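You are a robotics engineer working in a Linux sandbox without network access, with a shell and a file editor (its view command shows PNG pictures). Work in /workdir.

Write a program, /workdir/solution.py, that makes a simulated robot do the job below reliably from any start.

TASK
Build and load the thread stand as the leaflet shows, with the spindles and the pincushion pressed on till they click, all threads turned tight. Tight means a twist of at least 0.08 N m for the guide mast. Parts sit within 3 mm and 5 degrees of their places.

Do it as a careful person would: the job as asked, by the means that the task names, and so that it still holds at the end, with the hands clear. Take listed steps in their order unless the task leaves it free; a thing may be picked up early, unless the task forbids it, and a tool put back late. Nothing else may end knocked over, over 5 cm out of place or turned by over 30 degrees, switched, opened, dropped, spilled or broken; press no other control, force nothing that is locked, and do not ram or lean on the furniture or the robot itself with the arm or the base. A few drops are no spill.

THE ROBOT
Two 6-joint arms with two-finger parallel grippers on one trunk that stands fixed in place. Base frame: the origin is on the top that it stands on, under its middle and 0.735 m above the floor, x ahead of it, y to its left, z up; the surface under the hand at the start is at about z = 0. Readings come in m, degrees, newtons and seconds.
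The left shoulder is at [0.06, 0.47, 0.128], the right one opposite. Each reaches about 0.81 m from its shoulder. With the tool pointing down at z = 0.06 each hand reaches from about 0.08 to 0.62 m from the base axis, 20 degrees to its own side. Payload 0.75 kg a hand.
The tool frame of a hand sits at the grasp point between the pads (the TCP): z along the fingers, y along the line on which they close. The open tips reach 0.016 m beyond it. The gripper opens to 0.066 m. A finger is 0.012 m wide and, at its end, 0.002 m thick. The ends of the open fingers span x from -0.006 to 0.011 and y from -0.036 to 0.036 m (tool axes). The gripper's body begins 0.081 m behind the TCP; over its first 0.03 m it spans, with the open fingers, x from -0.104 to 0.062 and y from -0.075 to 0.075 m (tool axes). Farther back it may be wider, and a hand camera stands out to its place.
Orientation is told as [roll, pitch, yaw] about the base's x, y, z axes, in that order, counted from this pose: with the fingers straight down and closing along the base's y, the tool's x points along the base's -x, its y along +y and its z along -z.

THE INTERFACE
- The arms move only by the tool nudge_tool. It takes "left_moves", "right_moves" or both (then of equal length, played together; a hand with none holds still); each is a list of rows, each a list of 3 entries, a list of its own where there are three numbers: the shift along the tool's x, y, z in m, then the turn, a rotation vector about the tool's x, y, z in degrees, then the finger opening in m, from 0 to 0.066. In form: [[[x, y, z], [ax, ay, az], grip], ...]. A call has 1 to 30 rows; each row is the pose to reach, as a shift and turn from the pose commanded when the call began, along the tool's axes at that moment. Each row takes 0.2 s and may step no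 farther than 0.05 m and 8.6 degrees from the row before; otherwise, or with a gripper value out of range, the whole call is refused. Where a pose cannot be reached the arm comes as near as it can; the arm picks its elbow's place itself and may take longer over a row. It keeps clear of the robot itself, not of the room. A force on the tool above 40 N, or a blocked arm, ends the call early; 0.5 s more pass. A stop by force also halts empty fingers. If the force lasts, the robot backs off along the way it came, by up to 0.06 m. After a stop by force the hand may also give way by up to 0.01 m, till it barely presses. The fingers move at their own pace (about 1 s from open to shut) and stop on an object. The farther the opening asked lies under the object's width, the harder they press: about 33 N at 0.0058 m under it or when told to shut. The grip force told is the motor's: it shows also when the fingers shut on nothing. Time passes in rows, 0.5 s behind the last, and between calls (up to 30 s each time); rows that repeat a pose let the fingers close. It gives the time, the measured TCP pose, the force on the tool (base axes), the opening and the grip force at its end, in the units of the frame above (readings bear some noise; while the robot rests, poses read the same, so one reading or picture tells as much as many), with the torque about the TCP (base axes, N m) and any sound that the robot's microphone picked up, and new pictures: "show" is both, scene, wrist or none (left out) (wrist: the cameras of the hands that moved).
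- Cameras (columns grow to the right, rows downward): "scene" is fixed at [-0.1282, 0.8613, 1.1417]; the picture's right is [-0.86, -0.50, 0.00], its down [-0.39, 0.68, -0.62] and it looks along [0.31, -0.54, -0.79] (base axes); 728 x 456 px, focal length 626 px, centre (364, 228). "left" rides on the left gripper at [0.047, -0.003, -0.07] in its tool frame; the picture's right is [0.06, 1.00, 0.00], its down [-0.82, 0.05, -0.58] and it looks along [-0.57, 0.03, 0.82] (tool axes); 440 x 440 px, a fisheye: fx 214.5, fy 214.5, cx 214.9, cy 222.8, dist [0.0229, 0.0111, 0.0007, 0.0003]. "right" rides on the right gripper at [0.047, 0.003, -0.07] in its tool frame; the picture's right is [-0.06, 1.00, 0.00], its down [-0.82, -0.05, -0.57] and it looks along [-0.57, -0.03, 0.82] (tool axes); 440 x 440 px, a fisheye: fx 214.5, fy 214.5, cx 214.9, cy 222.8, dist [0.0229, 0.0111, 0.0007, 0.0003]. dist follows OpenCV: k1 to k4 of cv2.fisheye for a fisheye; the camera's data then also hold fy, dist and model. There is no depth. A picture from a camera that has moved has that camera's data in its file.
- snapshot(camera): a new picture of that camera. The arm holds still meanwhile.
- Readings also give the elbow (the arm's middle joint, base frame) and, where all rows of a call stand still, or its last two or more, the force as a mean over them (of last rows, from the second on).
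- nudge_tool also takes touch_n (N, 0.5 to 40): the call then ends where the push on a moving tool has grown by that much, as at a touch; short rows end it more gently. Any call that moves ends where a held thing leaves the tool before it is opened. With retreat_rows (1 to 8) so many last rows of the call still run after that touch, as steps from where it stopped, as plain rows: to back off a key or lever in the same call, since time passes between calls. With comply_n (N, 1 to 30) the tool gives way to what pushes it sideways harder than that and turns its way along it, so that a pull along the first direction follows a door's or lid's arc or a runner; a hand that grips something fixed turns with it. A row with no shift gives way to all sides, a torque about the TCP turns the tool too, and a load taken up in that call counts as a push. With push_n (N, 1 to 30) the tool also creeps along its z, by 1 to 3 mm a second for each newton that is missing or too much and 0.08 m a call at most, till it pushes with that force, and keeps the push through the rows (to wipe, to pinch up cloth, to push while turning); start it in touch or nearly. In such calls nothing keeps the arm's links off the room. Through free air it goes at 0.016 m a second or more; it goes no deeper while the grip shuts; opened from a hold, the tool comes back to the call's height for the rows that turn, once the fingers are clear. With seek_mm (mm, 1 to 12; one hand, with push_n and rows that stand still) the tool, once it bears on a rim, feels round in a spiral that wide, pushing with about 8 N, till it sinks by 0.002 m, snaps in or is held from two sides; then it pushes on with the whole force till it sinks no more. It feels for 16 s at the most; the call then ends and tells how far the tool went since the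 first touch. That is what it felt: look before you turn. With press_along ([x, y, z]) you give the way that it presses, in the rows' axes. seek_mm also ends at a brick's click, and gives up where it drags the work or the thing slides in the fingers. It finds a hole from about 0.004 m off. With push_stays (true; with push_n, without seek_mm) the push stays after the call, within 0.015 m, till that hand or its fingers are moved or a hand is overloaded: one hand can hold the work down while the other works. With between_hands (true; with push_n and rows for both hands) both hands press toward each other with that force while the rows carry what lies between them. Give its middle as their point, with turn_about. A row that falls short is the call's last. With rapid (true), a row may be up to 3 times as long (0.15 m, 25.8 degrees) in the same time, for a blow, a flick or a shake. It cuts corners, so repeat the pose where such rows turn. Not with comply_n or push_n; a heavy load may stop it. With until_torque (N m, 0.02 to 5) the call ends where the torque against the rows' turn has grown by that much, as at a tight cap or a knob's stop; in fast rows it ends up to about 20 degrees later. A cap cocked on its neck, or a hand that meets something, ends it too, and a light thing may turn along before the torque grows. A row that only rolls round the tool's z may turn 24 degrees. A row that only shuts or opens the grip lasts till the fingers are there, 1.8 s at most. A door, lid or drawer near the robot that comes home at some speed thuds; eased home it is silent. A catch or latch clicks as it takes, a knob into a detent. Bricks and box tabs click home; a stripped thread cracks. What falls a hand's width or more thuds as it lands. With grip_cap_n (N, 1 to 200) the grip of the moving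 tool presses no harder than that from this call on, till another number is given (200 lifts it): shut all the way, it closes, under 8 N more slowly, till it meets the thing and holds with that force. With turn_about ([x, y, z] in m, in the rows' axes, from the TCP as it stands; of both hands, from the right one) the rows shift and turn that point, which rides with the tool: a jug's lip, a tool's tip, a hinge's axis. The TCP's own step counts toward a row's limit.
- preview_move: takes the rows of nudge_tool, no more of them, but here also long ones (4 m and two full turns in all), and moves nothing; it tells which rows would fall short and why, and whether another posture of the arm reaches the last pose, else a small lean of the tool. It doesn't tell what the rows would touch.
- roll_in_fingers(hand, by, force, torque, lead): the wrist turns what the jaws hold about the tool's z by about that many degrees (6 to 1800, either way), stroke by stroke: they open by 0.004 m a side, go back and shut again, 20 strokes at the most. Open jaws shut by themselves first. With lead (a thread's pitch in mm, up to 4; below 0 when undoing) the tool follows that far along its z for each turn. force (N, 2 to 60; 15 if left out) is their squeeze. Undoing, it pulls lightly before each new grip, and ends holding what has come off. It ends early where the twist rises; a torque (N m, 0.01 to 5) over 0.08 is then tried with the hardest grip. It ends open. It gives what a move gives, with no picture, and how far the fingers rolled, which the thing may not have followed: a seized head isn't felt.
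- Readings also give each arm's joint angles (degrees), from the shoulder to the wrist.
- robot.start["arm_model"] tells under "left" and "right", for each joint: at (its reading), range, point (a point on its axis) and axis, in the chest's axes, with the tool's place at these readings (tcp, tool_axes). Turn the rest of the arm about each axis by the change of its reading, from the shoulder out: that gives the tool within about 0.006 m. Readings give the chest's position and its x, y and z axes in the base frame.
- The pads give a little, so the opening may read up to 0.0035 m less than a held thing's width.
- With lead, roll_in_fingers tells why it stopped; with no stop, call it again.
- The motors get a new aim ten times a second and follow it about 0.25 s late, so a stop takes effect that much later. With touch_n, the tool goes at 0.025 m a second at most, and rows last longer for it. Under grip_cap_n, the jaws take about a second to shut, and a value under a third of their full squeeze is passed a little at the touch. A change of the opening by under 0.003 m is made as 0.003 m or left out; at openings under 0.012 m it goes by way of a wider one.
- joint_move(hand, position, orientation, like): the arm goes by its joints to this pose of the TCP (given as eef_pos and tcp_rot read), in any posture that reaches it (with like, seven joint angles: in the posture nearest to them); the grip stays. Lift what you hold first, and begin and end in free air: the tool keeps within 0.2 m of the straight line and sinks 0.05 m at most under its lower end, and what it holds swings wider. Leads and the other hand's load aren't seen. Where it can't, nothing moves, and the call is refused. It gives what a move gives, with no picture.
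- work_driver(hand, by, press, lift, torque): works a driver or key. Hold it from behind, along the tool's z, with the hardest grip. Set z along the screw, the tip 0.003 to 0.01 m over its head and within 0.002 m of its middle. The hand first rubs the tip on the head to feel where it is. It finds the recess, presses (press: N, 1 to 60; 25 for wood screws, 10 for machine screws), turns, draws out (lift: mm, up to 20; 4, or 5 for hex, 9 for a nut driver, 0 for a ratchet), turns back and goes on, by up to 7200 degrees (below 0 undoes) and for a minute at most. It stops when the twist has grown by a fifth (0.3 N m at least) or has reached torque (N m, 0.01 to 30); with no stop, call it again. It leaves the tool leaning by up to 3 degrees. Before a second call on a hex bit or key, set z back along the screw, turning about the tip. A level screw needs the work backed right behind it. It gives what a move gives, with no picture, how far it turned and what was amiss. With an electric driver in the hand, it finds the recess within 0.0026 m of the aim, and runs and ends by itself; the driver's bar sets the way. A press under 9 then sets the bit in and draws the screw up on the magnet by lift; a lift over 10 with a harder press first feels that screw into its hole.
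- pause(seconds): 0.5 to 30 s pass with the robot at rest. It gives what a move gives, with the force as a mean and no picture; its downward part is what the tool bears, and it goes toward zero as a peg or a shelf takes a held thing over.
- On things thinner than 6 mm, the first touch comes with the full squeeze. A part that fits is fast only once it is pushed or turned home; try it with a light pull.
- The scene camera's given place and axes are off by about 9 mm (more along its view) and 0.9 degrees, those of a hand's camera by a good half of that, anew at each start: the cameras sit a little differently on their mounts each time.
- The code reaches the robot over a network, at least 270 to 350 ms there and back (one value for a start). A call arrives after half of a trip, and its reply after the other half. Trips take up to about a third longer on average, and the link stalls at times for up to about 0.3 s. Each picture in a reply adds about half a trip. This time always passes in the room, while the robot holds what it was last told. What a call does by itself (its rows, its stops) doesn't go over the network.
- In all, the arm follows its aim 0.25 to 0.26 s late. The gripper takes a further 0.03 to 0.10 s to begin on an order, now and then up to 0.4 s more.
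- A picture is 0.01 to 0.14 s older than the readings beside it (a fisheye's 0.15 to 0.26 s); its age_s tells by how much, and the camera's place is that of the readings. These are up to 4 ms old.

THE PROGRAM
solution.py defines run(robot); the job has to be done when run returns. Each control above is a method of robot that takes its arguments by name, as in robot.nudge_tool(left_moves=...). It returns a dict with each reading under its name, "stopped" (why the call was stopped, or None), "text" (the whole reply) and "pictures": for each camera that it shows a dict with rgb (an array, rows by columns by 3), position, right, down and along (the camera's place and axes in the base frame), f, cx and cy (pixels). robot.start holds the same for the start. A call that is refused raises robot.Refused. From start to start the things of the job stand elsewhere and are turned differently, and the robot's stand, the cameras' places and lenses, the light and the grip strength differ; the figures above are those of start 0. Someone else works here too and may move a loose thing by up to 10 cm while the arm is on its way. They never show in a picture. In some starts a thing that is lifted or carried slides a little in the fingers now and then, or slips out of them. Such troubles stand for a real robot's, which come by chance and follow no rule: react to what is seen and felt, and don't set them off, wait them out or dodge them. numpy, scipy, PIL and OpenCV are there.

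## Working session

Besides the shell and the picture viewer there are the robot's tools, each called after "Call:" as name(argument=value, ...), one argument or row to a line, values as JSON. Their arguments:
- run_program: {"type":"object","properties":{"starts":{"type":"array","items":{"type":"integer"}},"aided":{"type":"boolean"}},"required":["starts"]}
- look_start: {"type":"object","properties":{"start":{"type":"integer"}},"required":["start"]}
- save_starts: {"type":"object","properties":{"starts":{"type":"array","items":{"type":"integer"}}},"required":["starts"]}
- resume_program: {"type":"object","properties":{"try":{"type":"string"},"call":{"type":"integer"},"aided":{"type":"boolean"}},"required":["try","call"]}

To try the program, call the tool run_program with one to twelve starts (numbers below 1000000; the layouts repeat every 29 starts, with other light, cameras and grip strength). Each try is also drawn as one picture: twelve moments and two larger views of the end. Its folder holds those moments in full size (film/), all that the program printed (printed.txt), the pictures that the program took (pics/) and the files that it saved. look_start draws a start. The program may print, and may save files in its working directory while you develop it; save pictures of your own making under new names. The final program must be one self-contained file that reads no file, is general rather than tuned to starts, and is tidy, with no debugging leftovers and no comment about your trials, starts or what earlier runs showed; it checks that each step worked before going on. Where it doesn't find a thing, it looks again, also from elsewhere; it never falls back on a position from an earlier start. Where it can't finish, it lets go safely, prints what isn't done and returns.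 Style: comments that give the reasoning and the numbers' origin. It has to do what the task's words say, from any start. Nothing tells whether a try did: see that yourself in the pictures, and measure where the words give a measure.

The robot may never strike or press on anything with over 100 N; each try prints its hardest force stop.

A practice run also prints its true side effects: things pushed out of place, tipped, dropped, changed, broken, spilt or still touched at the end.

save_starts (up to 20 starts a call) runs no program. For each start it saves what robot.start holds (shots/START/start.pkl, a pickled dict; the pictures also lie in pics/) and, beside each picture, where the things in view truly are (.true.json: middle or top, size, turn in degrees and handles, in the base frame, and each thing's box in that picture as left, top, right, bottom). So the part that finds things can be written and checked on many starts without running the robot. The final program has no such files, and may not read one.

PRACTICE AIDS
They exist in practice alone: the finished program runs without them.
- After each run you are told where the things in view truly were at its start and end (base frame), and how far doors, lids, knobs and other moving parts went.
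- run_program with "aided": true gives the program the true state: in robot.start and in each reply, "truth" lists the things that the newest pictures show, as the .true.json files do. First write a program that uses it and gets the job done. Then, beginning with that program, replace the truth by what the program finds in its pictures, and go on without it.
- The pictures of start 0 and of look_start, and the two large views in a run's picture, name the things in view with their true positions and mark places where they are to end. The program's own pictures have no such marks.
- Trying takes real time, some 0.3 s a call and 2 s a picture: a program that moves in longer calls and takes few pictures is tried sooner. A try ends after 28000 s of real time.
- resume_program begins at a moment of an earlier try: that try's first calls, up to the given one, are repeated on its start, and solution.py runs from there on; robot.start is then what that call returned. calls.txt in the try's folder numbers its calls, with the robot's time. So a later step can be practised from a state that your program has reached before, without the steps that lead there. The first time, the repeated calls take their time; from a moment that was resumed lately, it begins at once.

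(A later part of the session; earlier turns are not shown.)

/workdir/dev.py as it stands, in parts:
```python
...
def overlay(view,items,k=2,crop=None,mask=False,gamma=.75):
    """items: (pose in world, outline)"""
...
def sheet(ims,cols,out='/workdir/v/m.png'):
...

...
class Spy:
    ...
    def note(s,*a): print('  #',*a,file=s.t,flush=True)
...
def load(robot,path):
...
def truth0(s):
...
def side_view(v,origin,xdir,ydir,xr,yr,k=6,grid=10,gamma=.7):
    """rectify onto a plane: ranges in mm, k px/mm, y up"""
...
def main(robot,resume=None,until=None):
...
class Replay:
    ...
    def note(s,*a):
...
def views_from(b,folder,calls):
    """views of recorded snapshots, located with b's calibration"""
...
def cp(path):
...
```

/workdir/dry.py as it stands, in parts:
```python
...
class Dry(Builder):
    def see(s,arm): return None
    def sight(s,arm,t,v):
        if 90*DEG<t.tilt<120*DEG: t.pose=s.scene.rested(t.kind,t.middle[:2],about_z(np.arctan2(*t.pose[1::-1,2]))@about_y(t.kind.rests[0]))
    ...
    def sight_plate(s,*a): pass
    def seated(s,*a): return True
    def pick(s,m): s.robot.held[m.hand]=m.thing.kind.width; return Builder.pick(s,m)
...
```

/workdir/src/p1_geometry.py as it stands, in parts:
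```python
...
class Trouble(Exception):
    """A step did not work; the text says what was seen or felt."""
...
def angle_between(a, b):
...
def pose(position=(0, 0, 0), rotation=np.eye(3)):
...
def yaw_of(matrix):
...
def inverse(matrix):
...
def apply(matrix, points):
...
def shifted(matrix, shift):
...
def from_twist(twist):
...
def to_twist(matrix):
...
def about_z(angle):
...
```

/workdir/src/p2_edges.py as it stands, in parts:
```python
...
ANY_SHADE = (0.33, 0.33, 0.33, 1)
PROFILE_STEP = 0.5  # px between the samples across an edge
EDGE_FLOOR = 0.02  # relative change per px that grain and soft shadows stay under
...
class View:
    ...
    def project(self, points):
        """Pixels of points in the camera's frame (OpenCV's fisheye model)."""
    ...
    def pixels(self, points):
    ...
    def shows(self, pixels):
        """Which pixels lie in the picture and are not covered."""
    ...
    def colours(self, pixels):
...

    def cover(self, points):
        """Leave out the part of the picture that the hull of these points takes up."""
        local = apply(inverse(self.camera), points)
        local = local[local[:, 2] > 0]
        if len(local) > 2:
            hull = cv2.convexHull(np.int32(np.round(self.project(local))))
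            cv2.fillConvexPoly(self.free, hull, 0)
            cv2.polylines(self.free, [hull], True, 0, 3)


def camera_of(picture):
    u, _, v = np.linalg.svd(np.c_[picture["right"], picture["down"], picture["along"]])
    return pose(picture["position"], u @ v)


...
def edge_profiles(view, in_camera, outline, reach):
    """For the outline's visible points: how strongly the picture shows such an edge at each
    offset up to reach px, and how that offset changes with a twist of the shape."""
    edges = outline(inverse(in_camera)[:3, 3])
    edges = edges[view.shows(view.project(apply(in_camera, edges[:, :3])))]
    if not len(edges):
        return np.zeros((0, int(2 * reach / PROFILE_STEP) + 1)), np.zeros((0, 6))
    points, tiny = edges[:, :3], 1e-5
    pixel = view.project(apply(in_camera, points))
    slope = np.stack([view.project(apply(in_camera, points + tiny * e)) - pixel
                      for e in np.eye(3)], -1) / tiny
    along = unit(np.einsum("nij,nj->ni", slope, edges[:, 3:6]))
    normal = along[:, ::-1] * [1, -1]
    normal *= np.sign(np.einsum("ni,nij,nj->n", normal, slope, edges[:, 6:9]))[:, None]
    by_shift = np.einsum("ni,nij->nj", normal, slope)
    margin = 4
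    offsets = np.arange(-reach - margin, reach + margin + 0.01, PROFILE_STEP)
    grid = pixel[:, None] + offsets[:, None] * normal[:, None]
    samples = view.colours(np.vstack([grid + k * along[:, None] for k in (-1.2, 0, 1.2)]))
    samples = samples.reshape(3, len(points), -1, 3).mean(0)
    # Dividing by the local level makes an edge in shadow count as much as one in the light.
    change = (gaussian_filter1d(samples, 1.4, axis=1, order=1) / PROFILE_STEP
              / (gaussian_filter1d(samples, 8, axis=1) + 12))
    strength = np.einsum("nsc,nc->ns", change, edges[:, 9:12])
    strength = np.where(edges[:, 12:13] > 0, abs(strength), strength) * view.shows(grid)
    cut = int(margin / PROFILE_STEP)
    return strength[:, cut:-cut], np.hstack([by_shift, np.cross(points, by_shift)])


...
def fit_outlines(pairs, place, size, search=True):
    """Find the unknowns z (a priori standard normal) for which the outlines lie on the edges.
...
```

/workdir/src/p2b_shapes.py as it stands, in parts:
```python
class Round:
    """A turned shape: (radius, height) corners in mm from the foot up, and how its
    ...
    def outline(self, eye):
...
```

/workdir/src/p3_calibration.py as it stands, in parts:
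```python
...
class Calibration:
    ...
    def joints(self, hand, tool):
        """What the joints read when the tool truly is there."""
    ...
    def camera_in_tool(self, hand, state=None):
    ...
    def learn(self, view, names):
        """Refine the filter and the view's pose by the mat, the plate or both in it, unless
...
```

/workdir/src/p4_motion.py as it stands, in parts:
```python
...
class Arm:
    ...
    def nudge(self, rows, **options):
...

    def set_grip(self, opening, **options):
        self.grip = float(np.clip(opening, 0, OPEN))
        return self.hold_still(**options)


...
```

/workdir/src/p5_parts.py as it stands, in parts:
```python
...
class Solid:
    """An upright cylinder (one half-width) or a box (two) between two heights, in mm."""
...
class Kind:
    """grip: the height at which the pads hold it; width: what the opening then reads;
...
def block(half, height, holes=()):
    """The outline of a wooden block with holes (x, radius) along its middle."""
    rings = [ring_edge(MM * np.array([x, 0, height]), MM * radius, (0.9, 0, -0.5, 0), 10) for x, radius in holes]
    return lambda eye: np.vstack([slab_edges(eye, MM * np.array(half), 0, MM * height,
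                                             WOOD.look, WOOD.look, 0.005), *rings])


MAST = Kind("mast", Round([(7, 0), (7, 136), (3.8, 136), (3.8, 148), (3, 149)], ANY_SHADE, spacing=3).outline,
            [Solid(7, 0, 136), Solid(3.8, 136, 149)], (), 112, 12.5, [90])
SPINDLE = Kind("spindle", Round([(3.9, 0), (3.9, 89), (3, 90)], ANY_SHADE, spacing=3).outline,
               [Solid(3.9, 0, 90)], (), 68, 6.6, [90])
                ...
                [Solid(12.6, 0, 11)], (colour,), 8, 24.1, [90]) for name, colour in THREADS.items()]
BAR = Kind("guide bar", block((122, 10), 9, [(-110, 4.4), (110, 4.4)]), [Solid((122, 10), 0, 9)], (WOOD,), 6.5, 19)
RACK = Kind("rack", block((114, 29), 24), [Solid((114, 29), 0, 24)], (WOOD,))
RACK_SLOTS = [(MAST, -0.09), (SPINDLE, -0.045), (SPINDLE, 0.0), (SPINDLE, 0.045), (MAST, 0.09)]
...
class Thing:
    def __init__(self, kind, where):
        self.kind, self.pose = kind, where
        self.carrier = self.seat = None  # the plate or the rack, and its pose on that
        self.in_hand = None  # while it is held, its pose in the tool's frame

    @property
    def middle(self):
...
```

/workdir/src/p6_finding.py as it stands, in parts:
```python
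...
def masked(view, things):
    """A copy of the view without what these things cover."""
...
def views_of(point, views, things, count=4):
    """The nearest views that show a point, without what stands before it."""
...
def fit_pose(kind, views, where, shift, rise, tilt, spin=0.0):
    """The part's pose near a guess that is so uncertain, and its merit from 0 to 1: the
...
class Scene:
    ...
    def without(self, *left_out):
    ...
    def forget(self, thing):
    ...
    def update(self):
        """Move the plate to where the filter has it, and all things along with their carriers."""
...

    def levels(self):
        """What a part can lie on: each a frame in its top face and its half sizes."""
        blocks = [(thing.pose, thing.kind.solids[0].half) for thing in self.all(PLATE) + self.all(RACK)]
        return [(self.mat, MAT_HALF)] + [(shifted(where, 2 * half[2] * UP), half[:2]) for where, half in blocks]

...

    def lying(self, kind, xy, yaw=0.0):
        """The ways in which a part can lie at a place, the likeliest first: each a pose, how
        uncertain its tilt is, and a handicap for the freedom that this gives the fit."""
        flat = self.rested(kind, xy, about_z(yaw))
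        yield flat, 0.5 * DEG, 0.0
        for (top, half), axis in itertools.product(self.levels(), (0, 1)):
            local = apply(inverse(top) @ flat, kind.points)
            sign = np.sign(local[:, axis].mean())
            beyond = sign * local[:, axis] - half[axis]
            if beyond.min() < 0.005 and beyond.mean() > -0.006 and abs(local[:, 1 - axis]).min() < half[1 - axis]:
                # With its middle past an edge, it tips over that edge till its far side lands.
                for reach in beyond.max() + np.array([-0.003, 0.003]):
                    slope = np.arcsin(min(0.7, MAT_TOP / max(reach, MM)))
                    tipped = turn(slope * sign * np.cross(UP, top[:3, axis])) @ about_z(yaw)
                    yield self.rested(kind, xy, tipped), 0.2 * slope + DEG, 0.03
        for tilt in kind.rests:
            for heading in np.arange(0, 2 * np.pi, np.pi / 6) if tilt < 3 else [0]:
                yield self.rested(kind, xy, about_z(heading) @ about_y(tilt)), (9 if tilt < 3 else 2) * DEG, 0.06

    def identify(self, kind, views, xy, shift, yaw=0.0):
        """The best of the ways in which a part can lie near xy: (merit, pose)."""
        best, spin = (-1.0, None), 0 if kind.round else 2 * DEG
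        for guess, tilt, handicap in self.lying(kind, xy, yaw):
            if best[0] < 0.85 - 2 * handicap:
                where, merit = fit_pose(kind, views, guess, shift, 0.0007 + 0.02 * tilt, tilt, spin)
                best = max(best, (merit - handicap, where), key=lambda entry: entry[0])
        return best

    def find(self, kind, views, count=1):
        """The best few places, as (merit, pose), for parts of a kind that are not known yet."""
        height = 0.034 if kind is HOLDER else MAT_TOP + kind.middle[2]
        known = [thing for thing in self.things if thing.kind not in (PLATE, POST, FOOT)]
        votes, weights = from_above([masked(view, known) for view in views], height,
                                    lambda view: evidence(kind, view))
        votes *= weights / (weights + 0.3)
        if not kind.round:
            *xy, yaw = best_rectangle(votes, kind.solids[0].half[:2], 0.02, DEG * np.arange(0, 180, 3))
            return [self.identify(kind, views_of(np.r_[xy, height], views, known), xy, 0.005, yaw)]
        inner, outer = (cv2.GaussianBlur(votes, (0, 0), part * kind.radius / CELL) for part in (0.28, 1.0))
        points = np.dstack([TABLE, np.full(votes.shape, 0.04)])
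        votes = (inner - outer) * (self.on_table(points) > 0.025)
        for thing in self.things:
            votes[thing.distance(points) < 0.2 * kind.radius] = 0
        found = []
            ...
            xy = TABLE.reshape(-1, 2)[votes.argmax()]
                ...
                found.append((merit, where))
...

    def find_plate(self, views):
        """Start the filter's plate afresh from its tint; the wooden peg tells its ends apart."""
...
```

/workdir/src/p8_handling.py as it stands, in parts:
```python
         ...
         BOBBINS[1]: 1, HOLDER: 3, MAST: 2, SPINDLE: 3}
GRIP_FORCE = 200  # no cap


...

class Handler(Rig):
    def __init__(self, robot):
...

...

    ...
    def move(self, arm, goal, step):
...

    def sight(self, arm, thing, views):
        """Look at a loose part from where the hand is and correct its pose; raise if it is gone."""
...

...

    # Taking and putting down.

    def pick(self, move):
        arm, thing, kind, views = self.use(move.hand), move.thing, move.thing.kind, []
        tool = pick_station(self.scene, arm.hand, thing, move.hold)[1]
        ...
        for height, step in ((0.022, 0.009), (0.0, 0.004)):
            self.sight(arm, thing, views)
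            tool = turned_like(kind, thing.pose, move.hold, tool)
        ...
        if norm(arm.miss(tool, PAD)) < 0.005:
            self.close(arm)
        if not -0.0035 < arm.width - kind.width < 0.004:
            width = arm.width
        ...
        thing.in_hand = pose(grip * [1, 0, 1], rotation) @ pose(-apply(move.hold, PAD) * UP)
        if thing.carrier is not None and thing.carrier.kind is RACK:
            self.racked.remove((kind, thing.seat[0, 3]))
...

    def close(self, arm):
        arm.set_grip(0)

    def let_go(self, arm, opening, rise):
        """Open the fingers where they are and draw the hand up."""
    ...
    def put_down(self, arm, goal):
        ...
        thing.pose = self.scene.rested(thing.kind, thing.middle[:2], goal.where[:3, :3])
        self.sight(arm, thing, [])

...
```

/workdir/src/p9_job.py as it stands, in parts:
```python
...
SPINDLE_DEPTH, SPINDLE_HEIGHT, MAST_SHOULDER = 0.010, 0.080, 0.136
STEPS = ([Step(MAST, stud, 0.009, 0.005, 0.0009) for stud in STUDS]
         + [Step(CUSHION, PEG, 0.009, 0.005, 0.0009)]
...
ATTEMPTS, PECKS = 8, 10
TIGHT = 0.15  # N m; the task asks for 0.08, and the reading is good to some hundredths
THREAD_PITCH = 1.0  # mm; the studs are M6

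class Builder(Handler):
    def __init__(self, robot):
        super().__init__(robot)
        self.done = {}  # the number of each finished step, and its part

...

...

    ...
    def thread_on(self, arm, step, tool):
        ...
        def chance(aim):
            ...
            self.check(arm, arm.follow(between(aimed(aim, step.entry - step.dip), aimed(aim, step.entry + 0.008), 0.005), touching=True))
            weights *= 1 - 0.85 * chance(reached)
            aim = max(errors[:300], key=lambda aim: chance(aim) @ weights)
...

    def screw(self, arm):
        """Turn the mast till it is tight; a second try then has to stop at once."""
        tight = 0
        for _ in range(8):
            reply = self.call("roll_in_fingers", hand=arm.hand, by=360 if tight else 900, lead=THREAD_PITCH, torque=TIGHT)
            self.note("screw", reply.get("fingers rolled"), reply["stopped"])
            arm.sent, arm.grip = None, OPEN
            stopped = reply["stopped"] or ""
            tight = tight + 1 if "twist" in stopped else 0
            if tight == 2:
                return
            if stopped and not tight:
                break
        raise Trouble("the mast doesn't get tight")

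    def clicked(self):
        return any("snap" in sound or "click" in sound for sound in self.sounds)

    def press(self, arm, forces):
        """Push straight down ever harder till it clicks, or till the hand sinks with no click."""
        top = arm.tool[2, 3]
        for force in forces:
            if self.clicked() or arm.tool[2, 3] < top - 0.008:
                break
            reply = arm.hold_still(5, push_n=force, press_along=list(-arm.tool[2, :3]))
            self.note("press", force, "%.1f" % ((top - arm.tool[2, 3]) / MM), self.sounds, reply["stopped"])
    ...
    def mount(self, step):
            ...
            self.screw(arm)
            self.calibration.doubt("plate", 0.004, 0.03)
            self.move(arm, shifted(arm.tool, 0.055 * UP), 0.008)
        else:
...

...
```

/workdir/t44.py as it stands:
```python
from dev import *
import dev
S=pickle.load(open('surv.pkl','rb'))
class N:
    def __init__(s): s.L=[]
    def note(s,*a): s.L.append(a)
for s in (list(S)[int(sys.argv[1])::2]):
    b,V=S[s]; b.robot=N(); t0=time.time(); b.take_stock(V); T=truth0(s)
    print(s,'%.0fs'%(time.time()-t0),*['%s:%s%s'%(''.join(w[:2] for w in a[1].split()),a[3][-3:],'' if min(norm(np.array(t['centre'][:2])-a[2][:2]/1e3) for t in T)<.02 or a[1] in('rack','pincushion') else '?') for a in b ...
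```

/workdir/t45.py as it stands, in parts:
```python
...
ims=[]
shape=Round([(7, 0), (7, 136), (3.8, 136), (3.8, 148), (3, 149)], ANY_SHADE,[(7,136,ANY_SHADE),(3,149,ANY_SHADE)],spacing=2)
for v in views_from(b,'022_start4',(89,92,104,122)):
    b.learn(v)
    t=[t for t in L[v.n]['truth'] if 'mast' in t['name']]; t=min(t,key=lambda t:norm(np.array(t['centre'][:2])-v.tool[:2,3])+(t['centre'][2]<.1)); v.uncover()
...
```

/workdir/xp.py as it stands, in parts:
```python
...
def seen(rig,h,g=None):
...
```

View /workdir/v/m.png

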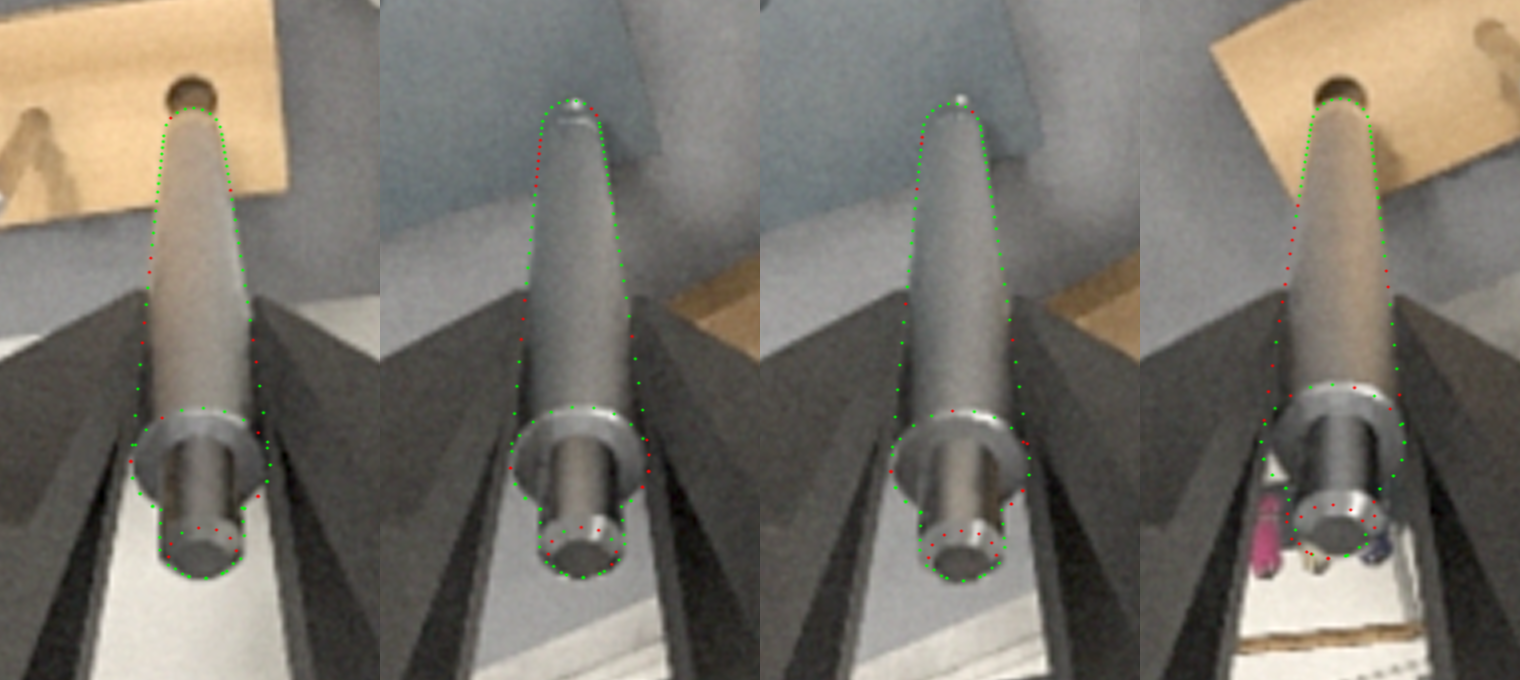

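```bash
cd /workdir && cat > t46.py <<'E'
from dev import *
import dev
b=cp('022_start3/cp_found*.pkl'); dev.DEBUG=None
bar=b.scene.all(BAR)[0]; ims=[]
V=views_from(b,'022_start3',(43,45,53))
for v in V:
    b.learn(v)
    near=views_of(bar.middle,[v],b.scene.without(bar))
    m,w=b.scene.identify(BAR,near,bar.middle[:2],.005,yaw_of(bar.pose)); print(m,w[:3,3],yaw_of(w)/DEG)
    ims.append(overlay(near[0],[(w,BAR.outline)],k=2,mask=True)[:700,100:800])
sheet(ims[:2],2)
E
python3 t46.py
```

```text
0.5892857142857143 [0.25 0.13 0.01] 104.53888459604042
0.4598669918207658 [0.24 0.12 0.01] 105.17902357292174
0.29732590168507494 [0.24 0.12 0.01] 104.83535765345977
```

View /workdir/v/m.png

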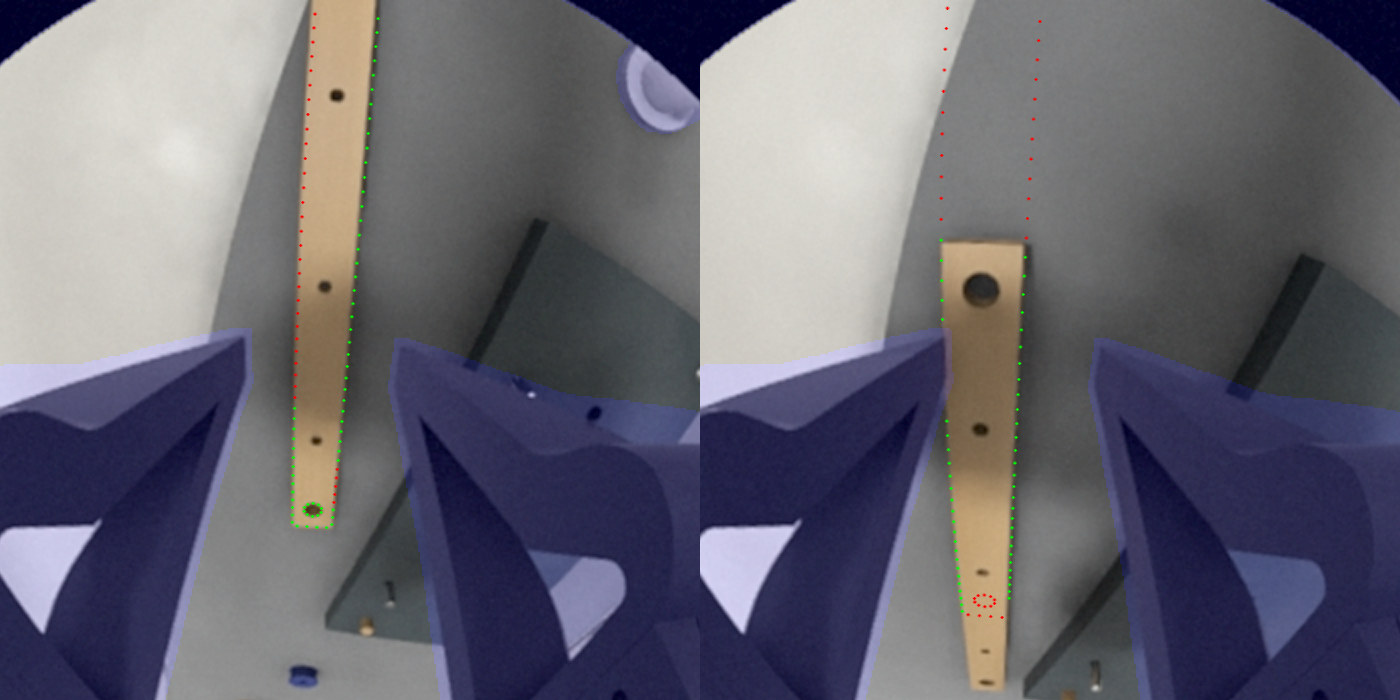

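```bash
cd /workdir && python3 - <<'E'
from dev import *
print({t['name']:t['size'] for t in truth0(3)})
b=cp('022_start3/cp_found*.pkl'); bar=b.scene.all(BAR)[0]
V=views_from(b,'022_start3',(43,45)); ims=[]
for v,c in zip(V,(bar.pose[:2,3],np.r_[.2675,.0326])):
    b.learn(v); x=about_z(yaw_of(bar.pose))[:,0]
    ims.append(side_view(v,np.r_[c,.018],x,np.cross(UP,x),(-135,135),(-25,25),k=5))
V=views_from(b,'022_start3',(118,122,124)); r=b.scene.all(RACK)[0]
for v in V[1:]:
    b.learn(v,['mat']); x=about_z(yaw_of(r.pose))[:,0]
    ims.append(side_view(v,np.r_[r.pose[:2,3],.033],x,np.cross(UP,x),(-135,135),(-45,45),k=5))
sheet([np.vstack(ims)],1)
E
```

```text
{'cone holder': [0.036, 0.036, 0.03], 'guide mast': [0.014, 0.014, 0.149], 'large metal bobbin': [0.025, 0.025, 0.011], 'quilting thread cone': [0.05, 0.05, 0.066], 'steel spindle': [0.008, 0.008, 0.09], 'thread guide bar': [0.244, 0.02, 0.009], 'thread stand base': [0.26, 0.13, 0.03]}
```

View /workdir/v/m.png

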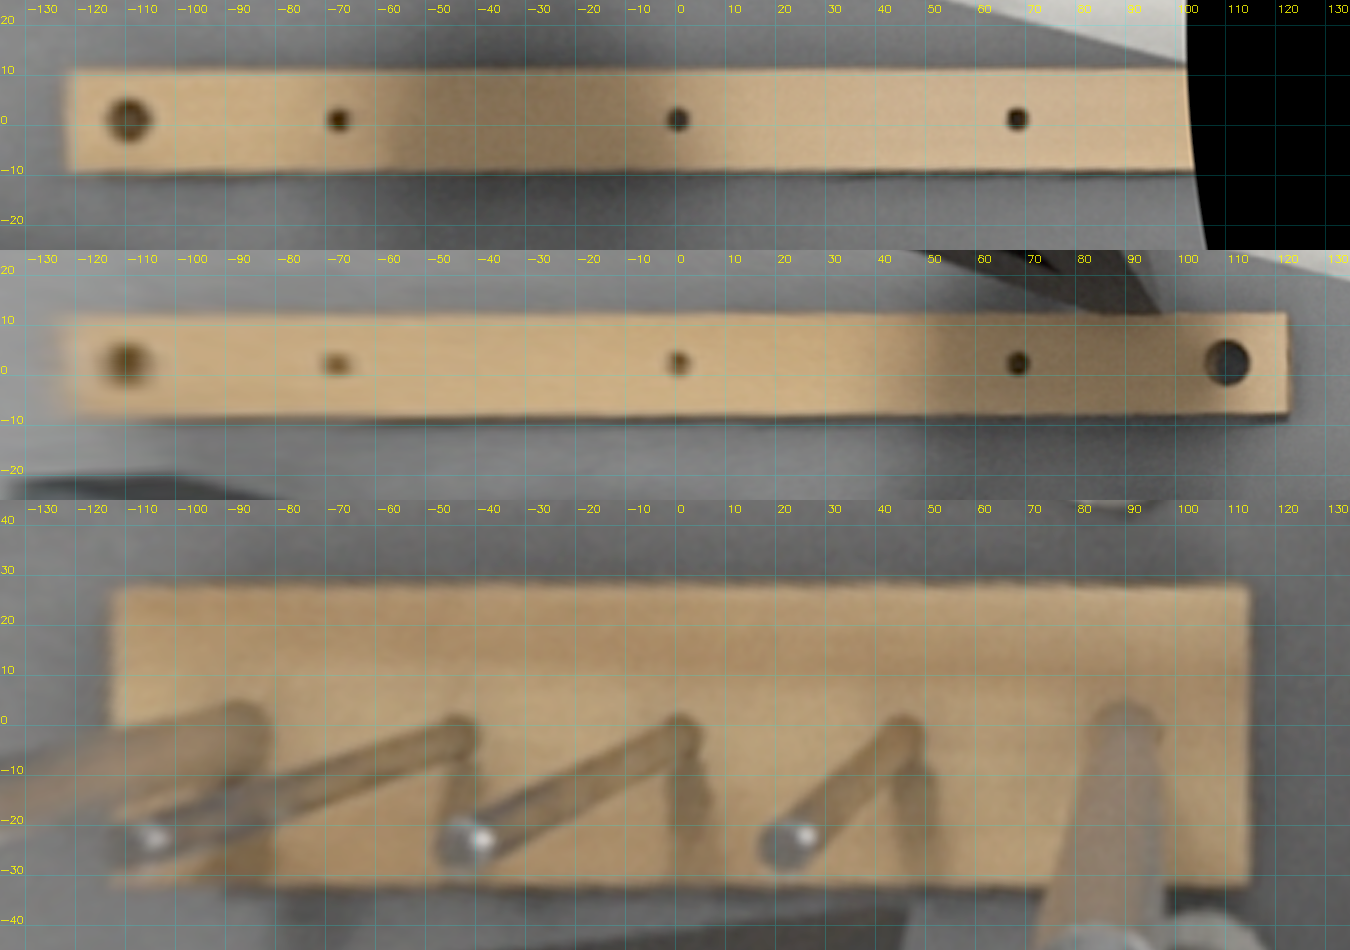

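```bash
cd /workdir && cat > t46.py <<'E'
from dev import *
import dev
b=cp('022_start3/cp_found*.pkl'); dev.DEBUG=None
bar=b.scene.all(BAR)[0]; ims=[]
v=views_from(b,'022_start3',(43,))[0]; b.learn(v)
m,w=b.scene.identify(BAR,[v],bar.middle[:2],.005,yaw_of(bar.pose)); print(m,w[:3,3]*1e3,yaw_of(w)/DEG,apply(inverse(w),v.camera[:3,3])*1e3)
C=inverse(v.camera)@w
st,_=edge_profiles(v,C,BAR.outline,6); E=BAR.outline(inverse(C)[:3,3]); E=E[v.shows(v.project(apply(C,E[:,:3])))]
for s in(1,-1):
    k=(E[:,7]==s)&(abs(E[:,0])<.05); print(s,E[k][0,:3],(st[k].mean(0)*100).round(0))
uv=v.pixels(apply(w,np.c_[np.zeros(31),np.linspace(-15,15,31)*MM,np.full(31,.009)])); print(v.colours(uv).T.round(0),uv[[0,-1]])
E
python3 t46.py
```

```text
0.5892857142857143 [250.87 129.6   10.15] 104.53888459604042 [ 35.5    0.08 162.52]
1 [-0.05  0.01  0.01] [-0. -0. -0.  0.  0.  0.  1.  1.  2.  3.  4.  5.  7.  7.  8.  9.  9.  8.  6.  4.  3.  1.  1.  0.  0.]
-1 [-0.05 -0.01  0.01] [-0. -0.  0.  1.  1.  2.  3.  4.  5.  5.  6.  8.  9.  9.  8.  6.  4.  3.  1.  1.  0.  0.  0.  0.  0.]
[[ 59.  56.  52.  49.  45.  58. 107. 131. 137. 139. 139. 141. 141. 132. 104.  82.  81. 100. 138. 152. 153. 153. 153. 154. 151. 135.  92.  74.  75.  76.  79.]
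 [ 61.  56.  52.  49.  43.  50.  87. 104. 107. 108. 108. 111. 112. 107.  82.  64.  63.  79. 112. 123. 123. 121. 121. 122. 121. 112.  80.  72.  76.  78.  80.]
 [ 61.  56.  52.  49.  41.  41.  66.  74.  74.  75.  75.  77.  79.  77.  59.  46.  45.  56.  81.  87.  86.  85.  84.  85.  87.  86.  69.  70.  76.  78.  79.]] [[233.88 141.94]
 [192.11 139.25]]
```

```bash
cd /workdir && cp src/p2_edges.py bak/p2_a.py && python3 - <<'E'
p='src/p2_edges.py'; s=open(p).read()
old=s[s.index('    change = (gaussian_filter1d(samples, 1.4'):s.index('    strength = np.einsum("nsc,nc->ns"')]
new='''    level = gaussian_filter1d(samples, 8, axis=1) + 12
    if COMMON and abs(edges[:, 9:12]).max() < 1.4:
        level = level.mean(2, keepdims=True) * view.white
    change = gaussian_filter1d(samples, 1.4, axis=1, order=1) / PROFILE_STEP / level
'''
s=s.replace(old,new).replace('PROFILE_STEP = 0.5','COMMON = int(os.environ.get("COMMON",0))\nPROFILE_STEP = 0.5'); open(p,'w').write(s)
p='src/p5_parts.py'; s=open(p).read()
s=s.replace("[(-110, 4.4), (110, 4.4)]","[(-110, 4.6), (-68, 2.3), (0, 2.3), (68, 2.3), (110, 4.6)]").replace("block((114, 29), 24), [Solid((114, 29), 0, 24)]","block((114, 30), 24), [Solid((114, 30), 0, 24)]")
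s=s.replace("(0.9, 0, -0.5, 0), 10)","DARKER, int(3 * radius))")
open(p,'w').write(s)
E
sed -i 's/\[int(sys.argv\[1\])::2\]/[::2]/' t44.py; COMMON=0 python3 t44.py > /tmp/a & COMMON=1 python3 t44.py; wait; cat /tmp/a; COMMON=1 python3 t46.py | head -3
```

```text
0 15s ra:.85 guba:.82 blco:.90 pico:.61 pi:.50 beco:.77 blbo:.91 pibo:.93 bebo:.93 coho:.86 coho:.85 coho:.84
2 15s ra:.87 guba:.85 blco:.47 pico:.91 pi:.66 beco:.74 blbo:.91 pibo:.93 bebo:.92 coho:.80 coho:.33? coho:.30?
7 13s ra:.91 guba:.92 blco:.72 pico:.81 pi:.73 beco:.77 blbo:.93 pibo:.89 bebo:.91 coho:.81 coho:.75 coho:.62
13 12s ra:.87 guba:.95 blco:.73 pico:.80 pi:.64 beco:.76 blbo:.86 pibo:.92 bebo:.88 coho:.83 coho:.63 coho:.54
22 14s ra:.89 guba:.88 blco:.63 pico:.94 pi:.57 beco:.79 blbo:.92 pibo:.93 bebo:.91 coho:.80 coho:.29? coho:.29?
26 17s ra:.89 guba:.61 blco:.45 pico:.90 pi:.67 beco:.77 blbo:.91 pibo:.93 bebo:.93 coho:.86 coho:.83 coho:.68
0 14s ra:.88 guba:.91 blco:.90 pico:.61 pi:.63 beco:.93 blbo:.93 pibo:.85 bebo:.73 coho:.85 coho:.85 coho:.84
2 15s ra:.88 guba:.97 blco:.50 pico:.91 pi:.54 beco:.86 blbo:.93 pibo:.93 bebo:.71 coho:.80 coho:.33? coho:.29?
7 13s ra:.88 guba:.90 blco:.74 pico:.81 pi:.45 beco:.89 blbo:.93 pibo:.79 bebo:.62 coho:.81 coho:.75 coho:.61
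13 12s ra:.91 guba:.91 blco:.76 pico:.78 pi:.68 beco:.86 blbo:.93 pibo:.80 bebo:.62 coho:.83 coho:.63 coho:.54
22 14s ra:.91 guba:.85 blco:.65 pico:.94 pi:.54 beco:.82 blbo:.91 pibo:.88 bebo:.61 coho:.80 coho:.33? coho:.29?
26 17s ra:.89 guba:.82 blco:.44 pico:.91 pi:.69 beco:.90 blbo:.92 pibo:.92 bebo:.64 coho:.86 coho:.83 coho:.68
0.9029850746268657 [250.84 127.44  10.07] 104.90712545616964 [ 39.62  -0.7  162.13]
1 [-0.05  0.01  0.01] [ 0.  0.  0.  0.  0.  1.  2.  3.  5.  7.  9. 11. 13. 13. 12. 10.  7.  5.  3.  1.  1.  0. -0. -0. -0.]
-1 [-0.05 -0.01  0.01] [ 0.  0.  0.  0.  0.  1.  2.  3.  5.  8. 10. 13. 14. 14. 12. 10.  7.  5.  3.  1.  1.  0. -0. -0. -0.]
```

```bash
cd /workdir && sed -i 's/if COMMON and abs(edges\[:, 9:12\]).max() < 1.4:/if COMMON == 2 or COMMON and abs(edges[:, 9:12]).max() < 1.4:/' src/p2_edges.py && cat > t47.py <<'E'
from dev import *
import dev
S=pickle.load(open('surv.pkl','rb'))
for s,(b,V) in S.items():
    R=[]; dev.DEBUG=lambda *a:R.append((a[2][-1],a[3][-1])) if a[0]=='learn' and len(a[1])==2 else None
    b.find_plate(V); R=np.array(R); p=[t for t in truth0(s) if 'base' in t['name']][0]
    rel=inverse(b.scene.mat)@b.scene.plate.pose
    print(s,'%.3f'%(R[:,0].sum()/R[:,1].sum()),(rel[:2,3]*1e3).round(1),'%.2f'%(yaw_of(rel)/DEG),end=' | ')
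print()
E
COMMON=0 python3 t47.py > /tmp/a & COMMON=2 python3 t47.py; wait; cat /tmp/a
```

```text
0 0.942 [52.5 19.4] -89.23 | 1 0.935 [-4.3 92.8] 173.82 | 2 0.950 [-73.2   1.5] -91.78 | 6 0.937 [35.8  0.1] -177.30 | 7 0.912 [-0.1  0.4] -0.03 | 11 0.916 [-0.2 34.7] -3.81 | 13 0.939 [-0.2  0.3] 0.07 | 16 0.903 [60.  47.6] 91.59 | 22 0.906 [0.1 0.3] -0.01 | 24 0.936 [0.1 0.5] -0.03 | 26 0.941 [-34.1  38.6] 106.56 | 28 0.930 [0.  0.4] -0.01 | 
0 0.949 [52.5 19.4] -89.23 | 1 0.943 [-4.3 93. ] 173.81 | 2 0.957 [-73.2   1.5] -91.78 | 6 0.946 [35.8  0.1] -177.31 | 7 0.925 [-0.1  0.4] -0.02 | 11 0.968 [-0.2 34.7] -3.78 | 13 0.958 [-0.3  0.3] 0.08 | 16 0.942 [60.  47.7] 91.61 | 22 0.932 [0.1 0.3] 0.01 | 24 0.956 [0.1 0.5] 0.01 | 26 0.946 [-34.1  38.6] 106.56 | 28 0.948 [0.  0.4] 0.02 | 
```

```bash
cd /workdir && python3 - <<'E'
def sub(p,a,b,c=None):
    s=open(p).read()
    if c is None: assert a in s,(p,a); s=s.replace(a,b)
    else: i=s.index(a); j=s.index(b,i); s=s[:i]+c+s[j:]
    open(p,'w').write(s)
open('ed.py','w').write('''def sub(p,a,b,c=None):
    p='/workdir/src/'+[f for f in __import__('os').listdir('/workdir/src') if f.startswith(p+'_')][0]; s=open(p).read()
    if c is None: assert a in s,(p,a); s=s.replace(a,b)
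    else: i=s.index(a); j=s.index(b,i) if b else len(s); s=s[:i]+c+s[j:]
    open(p,'w').write(s)
''')
from ed import sub
sub('p2','COMMON = int(os.environ.get("COMMON",0))\n','')
sub('p2','    level = gaussian_filter1d(samples, 8','    strength = np.einsum','''    change = (gaussian_filter1d(samples, 1.4, axis=1, order=1) / PROFILE_STEP
              / (gaussian_filter1d(samples.mean(2, keepdims=True), 8, axis=1) + 12))
''')
sub('p2','samples = samples.reshape(3, len(points), -1, 3).mean(0)','samples = samples.reshape(3, len(points), -1, 3).mean(0) / view.white')
sub('p2','    def cover(self, points):','def camera_of','''    def cover(self, points, free=0):
        """Leave out the part of the picture that the hull of these points takes up; or take it in."""
        local = apply(inverse(self.camera), points)
        local = local[local[:, 2] > 0]
        if len(local) > 2:
            hull = cv2.convexHull(np.int32(np.round(self.project(local))))
            cv2.fillConvexPoly(self.free, hull, free)
            cv2.polylines(self.free, [hull], True, free, 15 if free else 3)


''')
sub('p5','''Round([(7, 0), (7, 136), (3.8, 136), (3.8, 148), (3, 149)], ANY_SHADE, spacing=3).outline''','''
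            Round([(7, 0), (7, 136), (3.8, 136), (3.8, 148), (3, 149)], ANY_SHADE,
                  [(7, 136, ANY_SHADE), (3.8, 148, ANY_SHADE)], spacing=2.5).outline''')
sub('p5','Kind("mast", \n','Kind("mast",\n')
sub('p5','''Round([(3.9, 0), (3.9, 89), (3, 90)], ANY_SHADE, spacing=3).outline''','''Round([(3.9, 0), (3.9, 89), (3, 90)], ANY_SHADE, [(3.9, 89, ANY_SHADE)], spacing=2).outline''')
sub('p5','''        self.in_hand = None  # while it is held, its pose in the tool's frame
''','''        self.in_hand = self.doubt = None  # while it is held: its pose in the tool's frame, and the covariance
''')
sub('p6','    def levels(self):','    def lying(','''    def levels(self, kind):
        """What a part can lie on: each a frame in its top face and its half sizes."""
        blocks = [(thing.pose, thing.kind.solids[0].half) for thing in self.all(PLATE) + self.all(RACK) if kind is not RACK]
        return [(self.mat, MAT_HALF)] + [(shifted(where, 2 * half[2] * UP), half[:2]) for where, half in blocks]

    def rested(self, kind, xy, rotation):
        """The pose of a part so turned, with its middle over xy, let down till it touches."""
        where = pose((*xy, 0), rotation) @ pose(-kind.middle)
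        points = apply(where, kind.points)
        floor = np.max([top[2, 3] * (abs(apply(inverse(top), points)[:, :2]) < half).all(1)
                        for top, half in self.levels(kind)], 0)
        return shifted(where, (floor - points[:, 2]).max() * UP)

''')
sub('p6','itertools.product(self.levels(), (0, 1))','itertools.product(self.levels(kind), (0, 1))')
sub('p6','    def identify(','    def find(','''    def identify(self, kind, views, xy, shift, yaw=0.0, last=None):
        """The best of the ways in which a part can lie near xy, or lay when last seen: (merit, pose)."""
        best, spin = (-1.0, None), 0 if kind.round else 2 * DEG
        guesses = list(self.lying(kind, xy, yaw))
        if last is not None and angle_between(last[:3, 2], UP) > 2 * DEG:
            guesses.insert(0, (self.rested(kind, xy, last[:3, :3]), 2 * DEG, 0.01))
        for guess, tilt, handicap in guesses:
            if best[0] < 0.85 - 2 * handicap:
                where, merit = fit_pose(kind, views, guess, shift, 0.0007 + 0.02 * tilt, tilt, spin)
                if not handicap:  # it stands flat, which tells its height and tilt better than a picture
                    where = self.rested(kind, apply(where, kind.middle)[:2], about_z(yaw_of(where)))
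                best = max(best, (merit - handicap, where), key=lambda entry: entry[0])
        return best

''')
sub('p8','    def sight(self','    # Taking and putting down.','''    def sight(self, arm, thing):
        """Look at a loose part from where the hand is and correct its pose; raise if it is gone."""
        view, anchor = self.see(arm), thing.carrier or thing
        if anchor is thing:
            views = views_of(thing.middle, [view], self.scene.without(thing))
        else:
            views = [masked(view, [post for post in self.scene.things if post.carrier is anchor])]
        merit, where = self.scene.identify(anchor.kind, views, anchor.middle[:2], 0.004, yaw_of(anchor.pose), anchor.pose)
        self.note("sight", anchor.kind.name, (apply(where, anchor.kind.middle) - anchor.middle) / MM, "tilt %.0f merit %.2f" % (angle_between(where[:3, 2], UP) / DEG, merit))
        if DEBUG and views: DEBUG("picture", views[0], where, anchor.kind)
        if merit < SURE:
            self.scene.forget(anchor)
            raise Trouble(f"the {anchor.kind.name} is no longer where it was")
        anchor.pose = where
        self.scene.update()

    def sight_load(self, arm, view):
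        """Correct the pose of a part in the hand. It is taken to have slid in the fingers only
        if that explains clearly more of its edges."""
        load, pad, view = arm.load, pose(PAD), masked(view, [])
        camera, near = inverse(self.calibration.camera_in_tool(arm.hand)), apply(load.in_hand, load.kind.points)
        view.cover(apply(view.tool, near[near[:, 2] < PAD[2]]), free=1)  # the fingers lie behind that end
        options = []
        for slide, handicap in ((0.1, 1.0), (2.5, 0.88)):
            factor = np.linalg.cholesky(load.doubt + np.diag(slide * play_in_hand(load.kind)) ** 2)

            def in_hand(z):
                return pad @ from_twist(factor @ z) @ inverse(pad) @ load.in_hand

            fit = fit_outlines([(view, load.kind.outline)], lambda z: [camera @ in_hand(z)], 6)
            options.append((handicap * fit.found[0] / (fit.seen[0] + 1), in_hand(fit.z), factor @ np.linalg.inv(fit.weight) @ factor.T))
        merit, where, doubt = max(options, key=lambda option: option[0])
        self.note("in hand", load.kind.name, to_twist(inverse(pad) @ where @ inverse(load.in_hand) @ pad) * [1e3, 1e3, 1e3, 57, 57, 57], np.array([o[0] for o in options]), fit.seen, "foot", where[:3, 3] / MM)
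        if DEBUG: DEBUG("picture", view, view.tool @ where, load.kind)
        if merit > 0.4:
            load.in_hand, load.doubt = where, doubt

''')
sub('p8','GRIP_FORCE = 200  # no cap\n','')
sub('p8','class Handler(Rig):','''def play_in_hand(kind):
    """How far a part may sit otherwise in the hand than meant, as a twist about the pads. They fix
    where it is between them, but it can shift along them and swing about the line on which they close."""
    return np.r_[0.002, 0.0003, 0.002, 0.5 * DEG, 3 * DEG, (0.01 if kind.round else 0.5) * DEG]


class Handler(Rig):''')
sub('p8','arm, thing, kind, views = self.use(move.hand), move.thing, move.thing.kind, []','arm, thing, kind = self.use(move.hand), move.thing, move.thing.kind')
sub('p8','self.sight(arm, thing, views)','self.sight(arm, thing)')
sub('p8','self.sight(arm, thing, [])','self.sight(arm, thing)')
sub('p8','''        if thing.carrier is not None and thing.carrier.kind is RACK:''','''        thing.doubt = np.diag(play_in_hand(kind)) ** 2
        if thing.carrier is not None and thing.carrier.kind is RACK:''')
sub('p8','            self.close(arm)\n','            arm.set_grip(0)\n')
sub('p8','    def close(self, arm):\n        arm.set_grip(0)\n\n','')
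sub('p4','    def set_grip(','''    def roll(self, angle, sink=0.0, step=23 * DEG, **options):
        """Turn the last joint alone, clockwise as the camera looks, and sink along its axis."""
        count = int(np.ceil(abs(angle) / step)) or 1
        self.sent = None
        return self.nudge([[[0, 0, sink * part], [0, 0, angle / DEG * part], self.grip]
                           for part in np.arange(1, count + 1) / count], **options)

    def roll_to(self, end):
        """The roll that brings the last joint to this angle from its middle."""
        return end + SIDE[self.hand] * self.joints[5]

    def set_grip(''')
sub('p9','    def screw(self, arm):','    def clicked(','''    def screw(self, arm):
        """Turn a mast that the hand holds on the wrist's axis, stroke by stroke. Once it bears,
        it is turned on till the pads slip on it, which they do at about 0.2 N m."""
        arm.roll(arm.roll_to(-STROKE))  # backward at first, for the threads to find each other
        turned = 0.0
        for _ in range(12):
            angle = arm.roll_to(STROKE)
            bears = "torque" in (arm.roll(angle, THREAD_PITCH * angle / (2 * np.pi), until_torque=TIGHT)["stopped"] or "")
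            turned += angle - arm.roll_to(STROKE)
            self.note("stroke", "%.0f" % (turned / DEG), bears, arm.width)
            arm.set_grip(MAST.width + RELEASE_GAP)
            arm.roll(arm.roll_to(-STROKE))
            arm.set_grip(0)
            if arm.width < 0.6 * MAST.width:
                break
            if bears:
                twists = [-arm.roll(25 * DEG, step=8 * DEG)[arm.hand + "_wrist_torque"][2] for _ in range(4)]
                self.note("twists", twists)
                if sorted(np.abs(twists))[-2] > TIGHT:
                    arm.set_grip(MAST.width + RELEASE_GAP)
                    return
        arm.set_grip(MAST.width + RELEASE_GAP)
        raise Trouble("the mast doesn't get tight")

''')
sub('p9','TIGHT = 0.15','\n\nclass Builder','''TIGHT = 0.1  # N m; the task asks for 0.08, and the reading is good to a few hundredths
THREAD_PITCH = 0.001  # the studs are M6
STROKE = 150 * DEG  # to either side of the last joint's middle
''')
sub('p9','            weights *= 1 - 0.85 * chance(reached)','            weights *= 1 - 0.85 * chance(before)')
sub('p9','[Step(MAST, stud, 0.009, 0.005, 0.0009)','[Step(MAST, stud, 0.009, 0.0055, 0.0009)')
sub('p9','''            self.calibration.doubt("plate", 0.004, 0.03)
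            self.move(arm, shifted(arm.tool, 0.055 * UP), 0.008)''','''            self.calibration.doubt("plate", 0.002, 0.01)
            self.move(arm, shifted(arm.tool, 0.055 * UP), 0.008)''')
E
sed -i 's/def sight(s,arm,t,v)/def sight(s,arm,t)/' dry.py; sed -i 's/    def seated(s,\*a): return True/    def seated(s,*a): return True\n    def screw(s,arm): s.robot.held.pop(arm.hand,0); arm.set_grip(.022)/' dry.py
cat > solution.py <<'E'
import sys
sys.path.insert(0,'/workdir')
import dev
def run(robot):
    dev.main(robot)
E
cp solution.py sol_main.py; timeout 300 python3 dry.py 4 | cut -c1-250
```

```text
4 ok 45s calls 330 rows 2880 |  [288. 176.] -90 ['cone', 'guid'] 0.0; aside cohol0.7 gubal1.8 blcor1.1 becor1.3 blbor1.0 bebor0.8 | cost l0.0/0.0 l0.7/0.5 r0.5/0.0 l0.0/0.0 l0.0/0.0 l0.3/0.1 l0.3/0.3 l0.3/0.2 l0.4/0.3 l0.2/0.0 l0.1/0.0 r2.1/0.1 l0.6/
```

Call:
run_program(
  starts=[4,3],
  aided=true,
)

```text
start 4: the program ran to its end; ended at 908 s after 429 calls; force stops 1, the hardest at 49 N; side effects: none; picture: runs/025_start4/film.png
truly, at the start (base frame, m): thread stand base middle [0.38, 0.05, 0.024], turned -90.0 degrees; cone holder middle [0.388, 0.336, 0.024], turned -87.0 degrees; quilting thread cone middle [0.446, -0.465, 0.033], turned 110.0 degrees; large metal bobbin middle [0.347, -0.378, 0.015], turned 7.0 degrees; cone holder middle [0.436, 0.492, 0.02], turned -64.0 degrees; quilting thread cone middle [0.494, -0.021, 0.042], turned -147.0 degrees; large metal bobbin middle [0.321, -0.111, 0.015], turned -1.0 degrees; cone holder middle [0.368, 0.234, 0.024], turned -155.0 degrees; quilting thread cone middle [0.432, -0.34, 0.042], turned 3.0 degrees; large metal bobbin middle [0.348, -0.218, 0.015], turned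 -172.0 degrees; thread guide bar middle [0.224, 0.317, 0.014], turned -137.0 degrees; steel spindle middle [0.47, 0.375, 0.058], turned 90.0 degrees; steel spindle middle [0.47, 0.33, 0.058], turned 90.0 degrees; steel spindle middle [0.47, 0.285, 0.058], turned 90.0 degrees; guide mast middle [0.47, 0.42, 0.088], turned 90.0 degrees; guide mast middle [0.47, 0.24, 0.088], turned 90.0 degrees
truly, at the end (base frame, m): thread stand base middle [0.298, 0.159, 0.024], turned -105.0 degrees; cone holder middle [0.299, 0.159, 0.038], turned -147.0 degrees; quilting thread cone middle [0.446, -0.465, 0.033], turned 110.0 degrees; large metal bobbin middle [0.347, -0.378, 0.015], turned 6.0 degrees; cone holder middle [0.325, 0.082, 0.036], turned -15.0 degrees; quilting thread cone middle [0.494, -0.021, 0.042], turned -147.0 degrees; large metal bobbin middle [0.321, -0.111, 0.015], turned -1.0 degrees; cone holder middle [0.316, 0.225, 0.038], turned -85.0 degrees; quilting thread cone middle [0.432, -0.34, 0.042], turned 3.0 degrees; large metal bobbin middle [0.348, -0.218, 0.015], turned -173.0 degrees; thread guide bar middle [0.224, 0.317, 0.014], turned -137.0 degrees; steel spindle middle [0.316, 0.225, 0.058], turned -8.0 degrees; steel spindle middle [0.298, 0.159, 0.058], turned 48.0 degrees; steel spindle middle [0.28, 0.093, 0.058], turned -93.0 degrees; guide mast middle [0.373, 0.253, 0.098], turned 68.0 degrees; guide mast middle [0.315, 0.04, 0.098], turned 75.0 degrees
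cone holder: the cone holder slipped out of the left hand
cone holder: the fingers met 50 mm instead of the cone holder
cone holder: the cone holder lies otherwise than it seemed
cone holder: the cone holder lies otherwise than it seemed
cone holder: no hand can move the cone holder
cone holder: no hand can move the cone holder
cone holder: no hand can move the cone holder
cone holder: no hand can move the cone holder
GAVE UP the cone holder isn't mounted
calls 429 cpu 71 t 907.6

start 3: the program ran to its end; ended at 1605 s after 686 calls; force stops 1, the hardest at 52 N; side effects: cones bobbin1 is still touched; picture: runs/025_start3/film.png
truly, at the start (base frame, m): thread stand base middle [0.38, 0.05, 0.024], turned -90.0 degrees; cone holder middle [0.405, 0.416, 0.024], turned 72.0 degrees; quilting thread cone middle [0.451, -0.47, 0.033], turned 84.0 degrees; large metal bobbin middle [0.327, -0.177, 0.015], turned 62.0 degrees; cone holder middle [0.342, 0.257, 0.024], turned -73.0 degrees; quilting thread cone middle [0.511, 0.086, 0.042], turned 54.0 degrees; large metal bobbin middle [0.358, -0.294, 0.015], turned -152.0 degrees; cone holder middle [0.531, 0.435, 0.024], turned -178.0 degrees; quilting thread cone middle [0.497, -0.316, 0.042], turned 164.0 degrees; large metal bobbin middle [0.359, -0.368, 0.015], turned 177.0 degrees; thread guide bar middle [0.249, 0.126, 0.014], turned 105.0 degrees; steel spindle middle [0.47, 0.375, 0.058], turned 90.0 degrees; steel spindle middle [0.47, 0.33, 0.058], turned 90.0 degrees; steel spindle middle [0.47, 0.285, 0.058], turned 90.0 degrees; guide mast middle [0.47, 0.42, 0.088], turned 90.0 degrees; guide mast middle [0.47, 0.24, 0.088], turned 90.0 degrees
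truly, at the end (base frame, m): thread stand base middle [0.287, 0.174, 0.024], turned -91.0 degrees; quilting thread cone middle [0.289, 0.241, 0.06], turned -128.0 degrees; large metal bobbin middle [0.241, 0.243, 0.029], turned 160.0 degrees; quilting thread cone middle [0.286, 0.179, 0.06], turned 14.0 degrees; large metal bobbin middle [0.237, 0.175, 0.067], turned -23.0 degrees; quilting thread cone middle [0.285, 0.104, 0.061], turned -85.0 degrees; large metal bobbin middle [0.359, -0.368, 0.015], turned 177.0 degrees; thread guide bar middle [0.202, 0.14, 0.009], turned 90.0 degrees; steel spindle middle [0.288, 0.242, 0.058], turned -2.0 degrees; steel spindle middle [0.286, 0.136, 0.027], turned 52.0 degrees; steel spindle middle [0.286, 0.105, 0.058], turned -76.0 degrees; guide mast middle [0.335, 0.284, 0.098], turned 69.0 degrees; guide mast middle [0.333, 0.064, 0.098], turned 86.0 degrees; red pincushion middle [0.243, 0.064, 0.037], turned -14.0 degrees; thread project board middle [0.38, 0.05, 0.005], turned -90.0 degrees; leaflet middle [0.665, 0.073, 0.133], turned -91.0 degrees
mast: the guide bar is held so that it can't be put in its place
cone holder: the left hand was stopped: stopped in row 7 (left hand): the force on the tool passed its limit at 52 N (the readings are from after the stop); the commanded pose is now the measured one
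beige bobbin: the base is no longer where it was
beige bobbin: the base is no longer where it was
beige bobbin: the base is no longer where it was
beige bobbin: the base is no longer where it was
beige bobbin: the base is no longer where it was
beige bobbin: the base is no longer where it was
beige bobbin: the base is no longer where it was
beige bobbin: the base is no longer where it was
GAVE UP the beige bobbin isn't mounted
calls 686 cpu 79 t 1604.1
```

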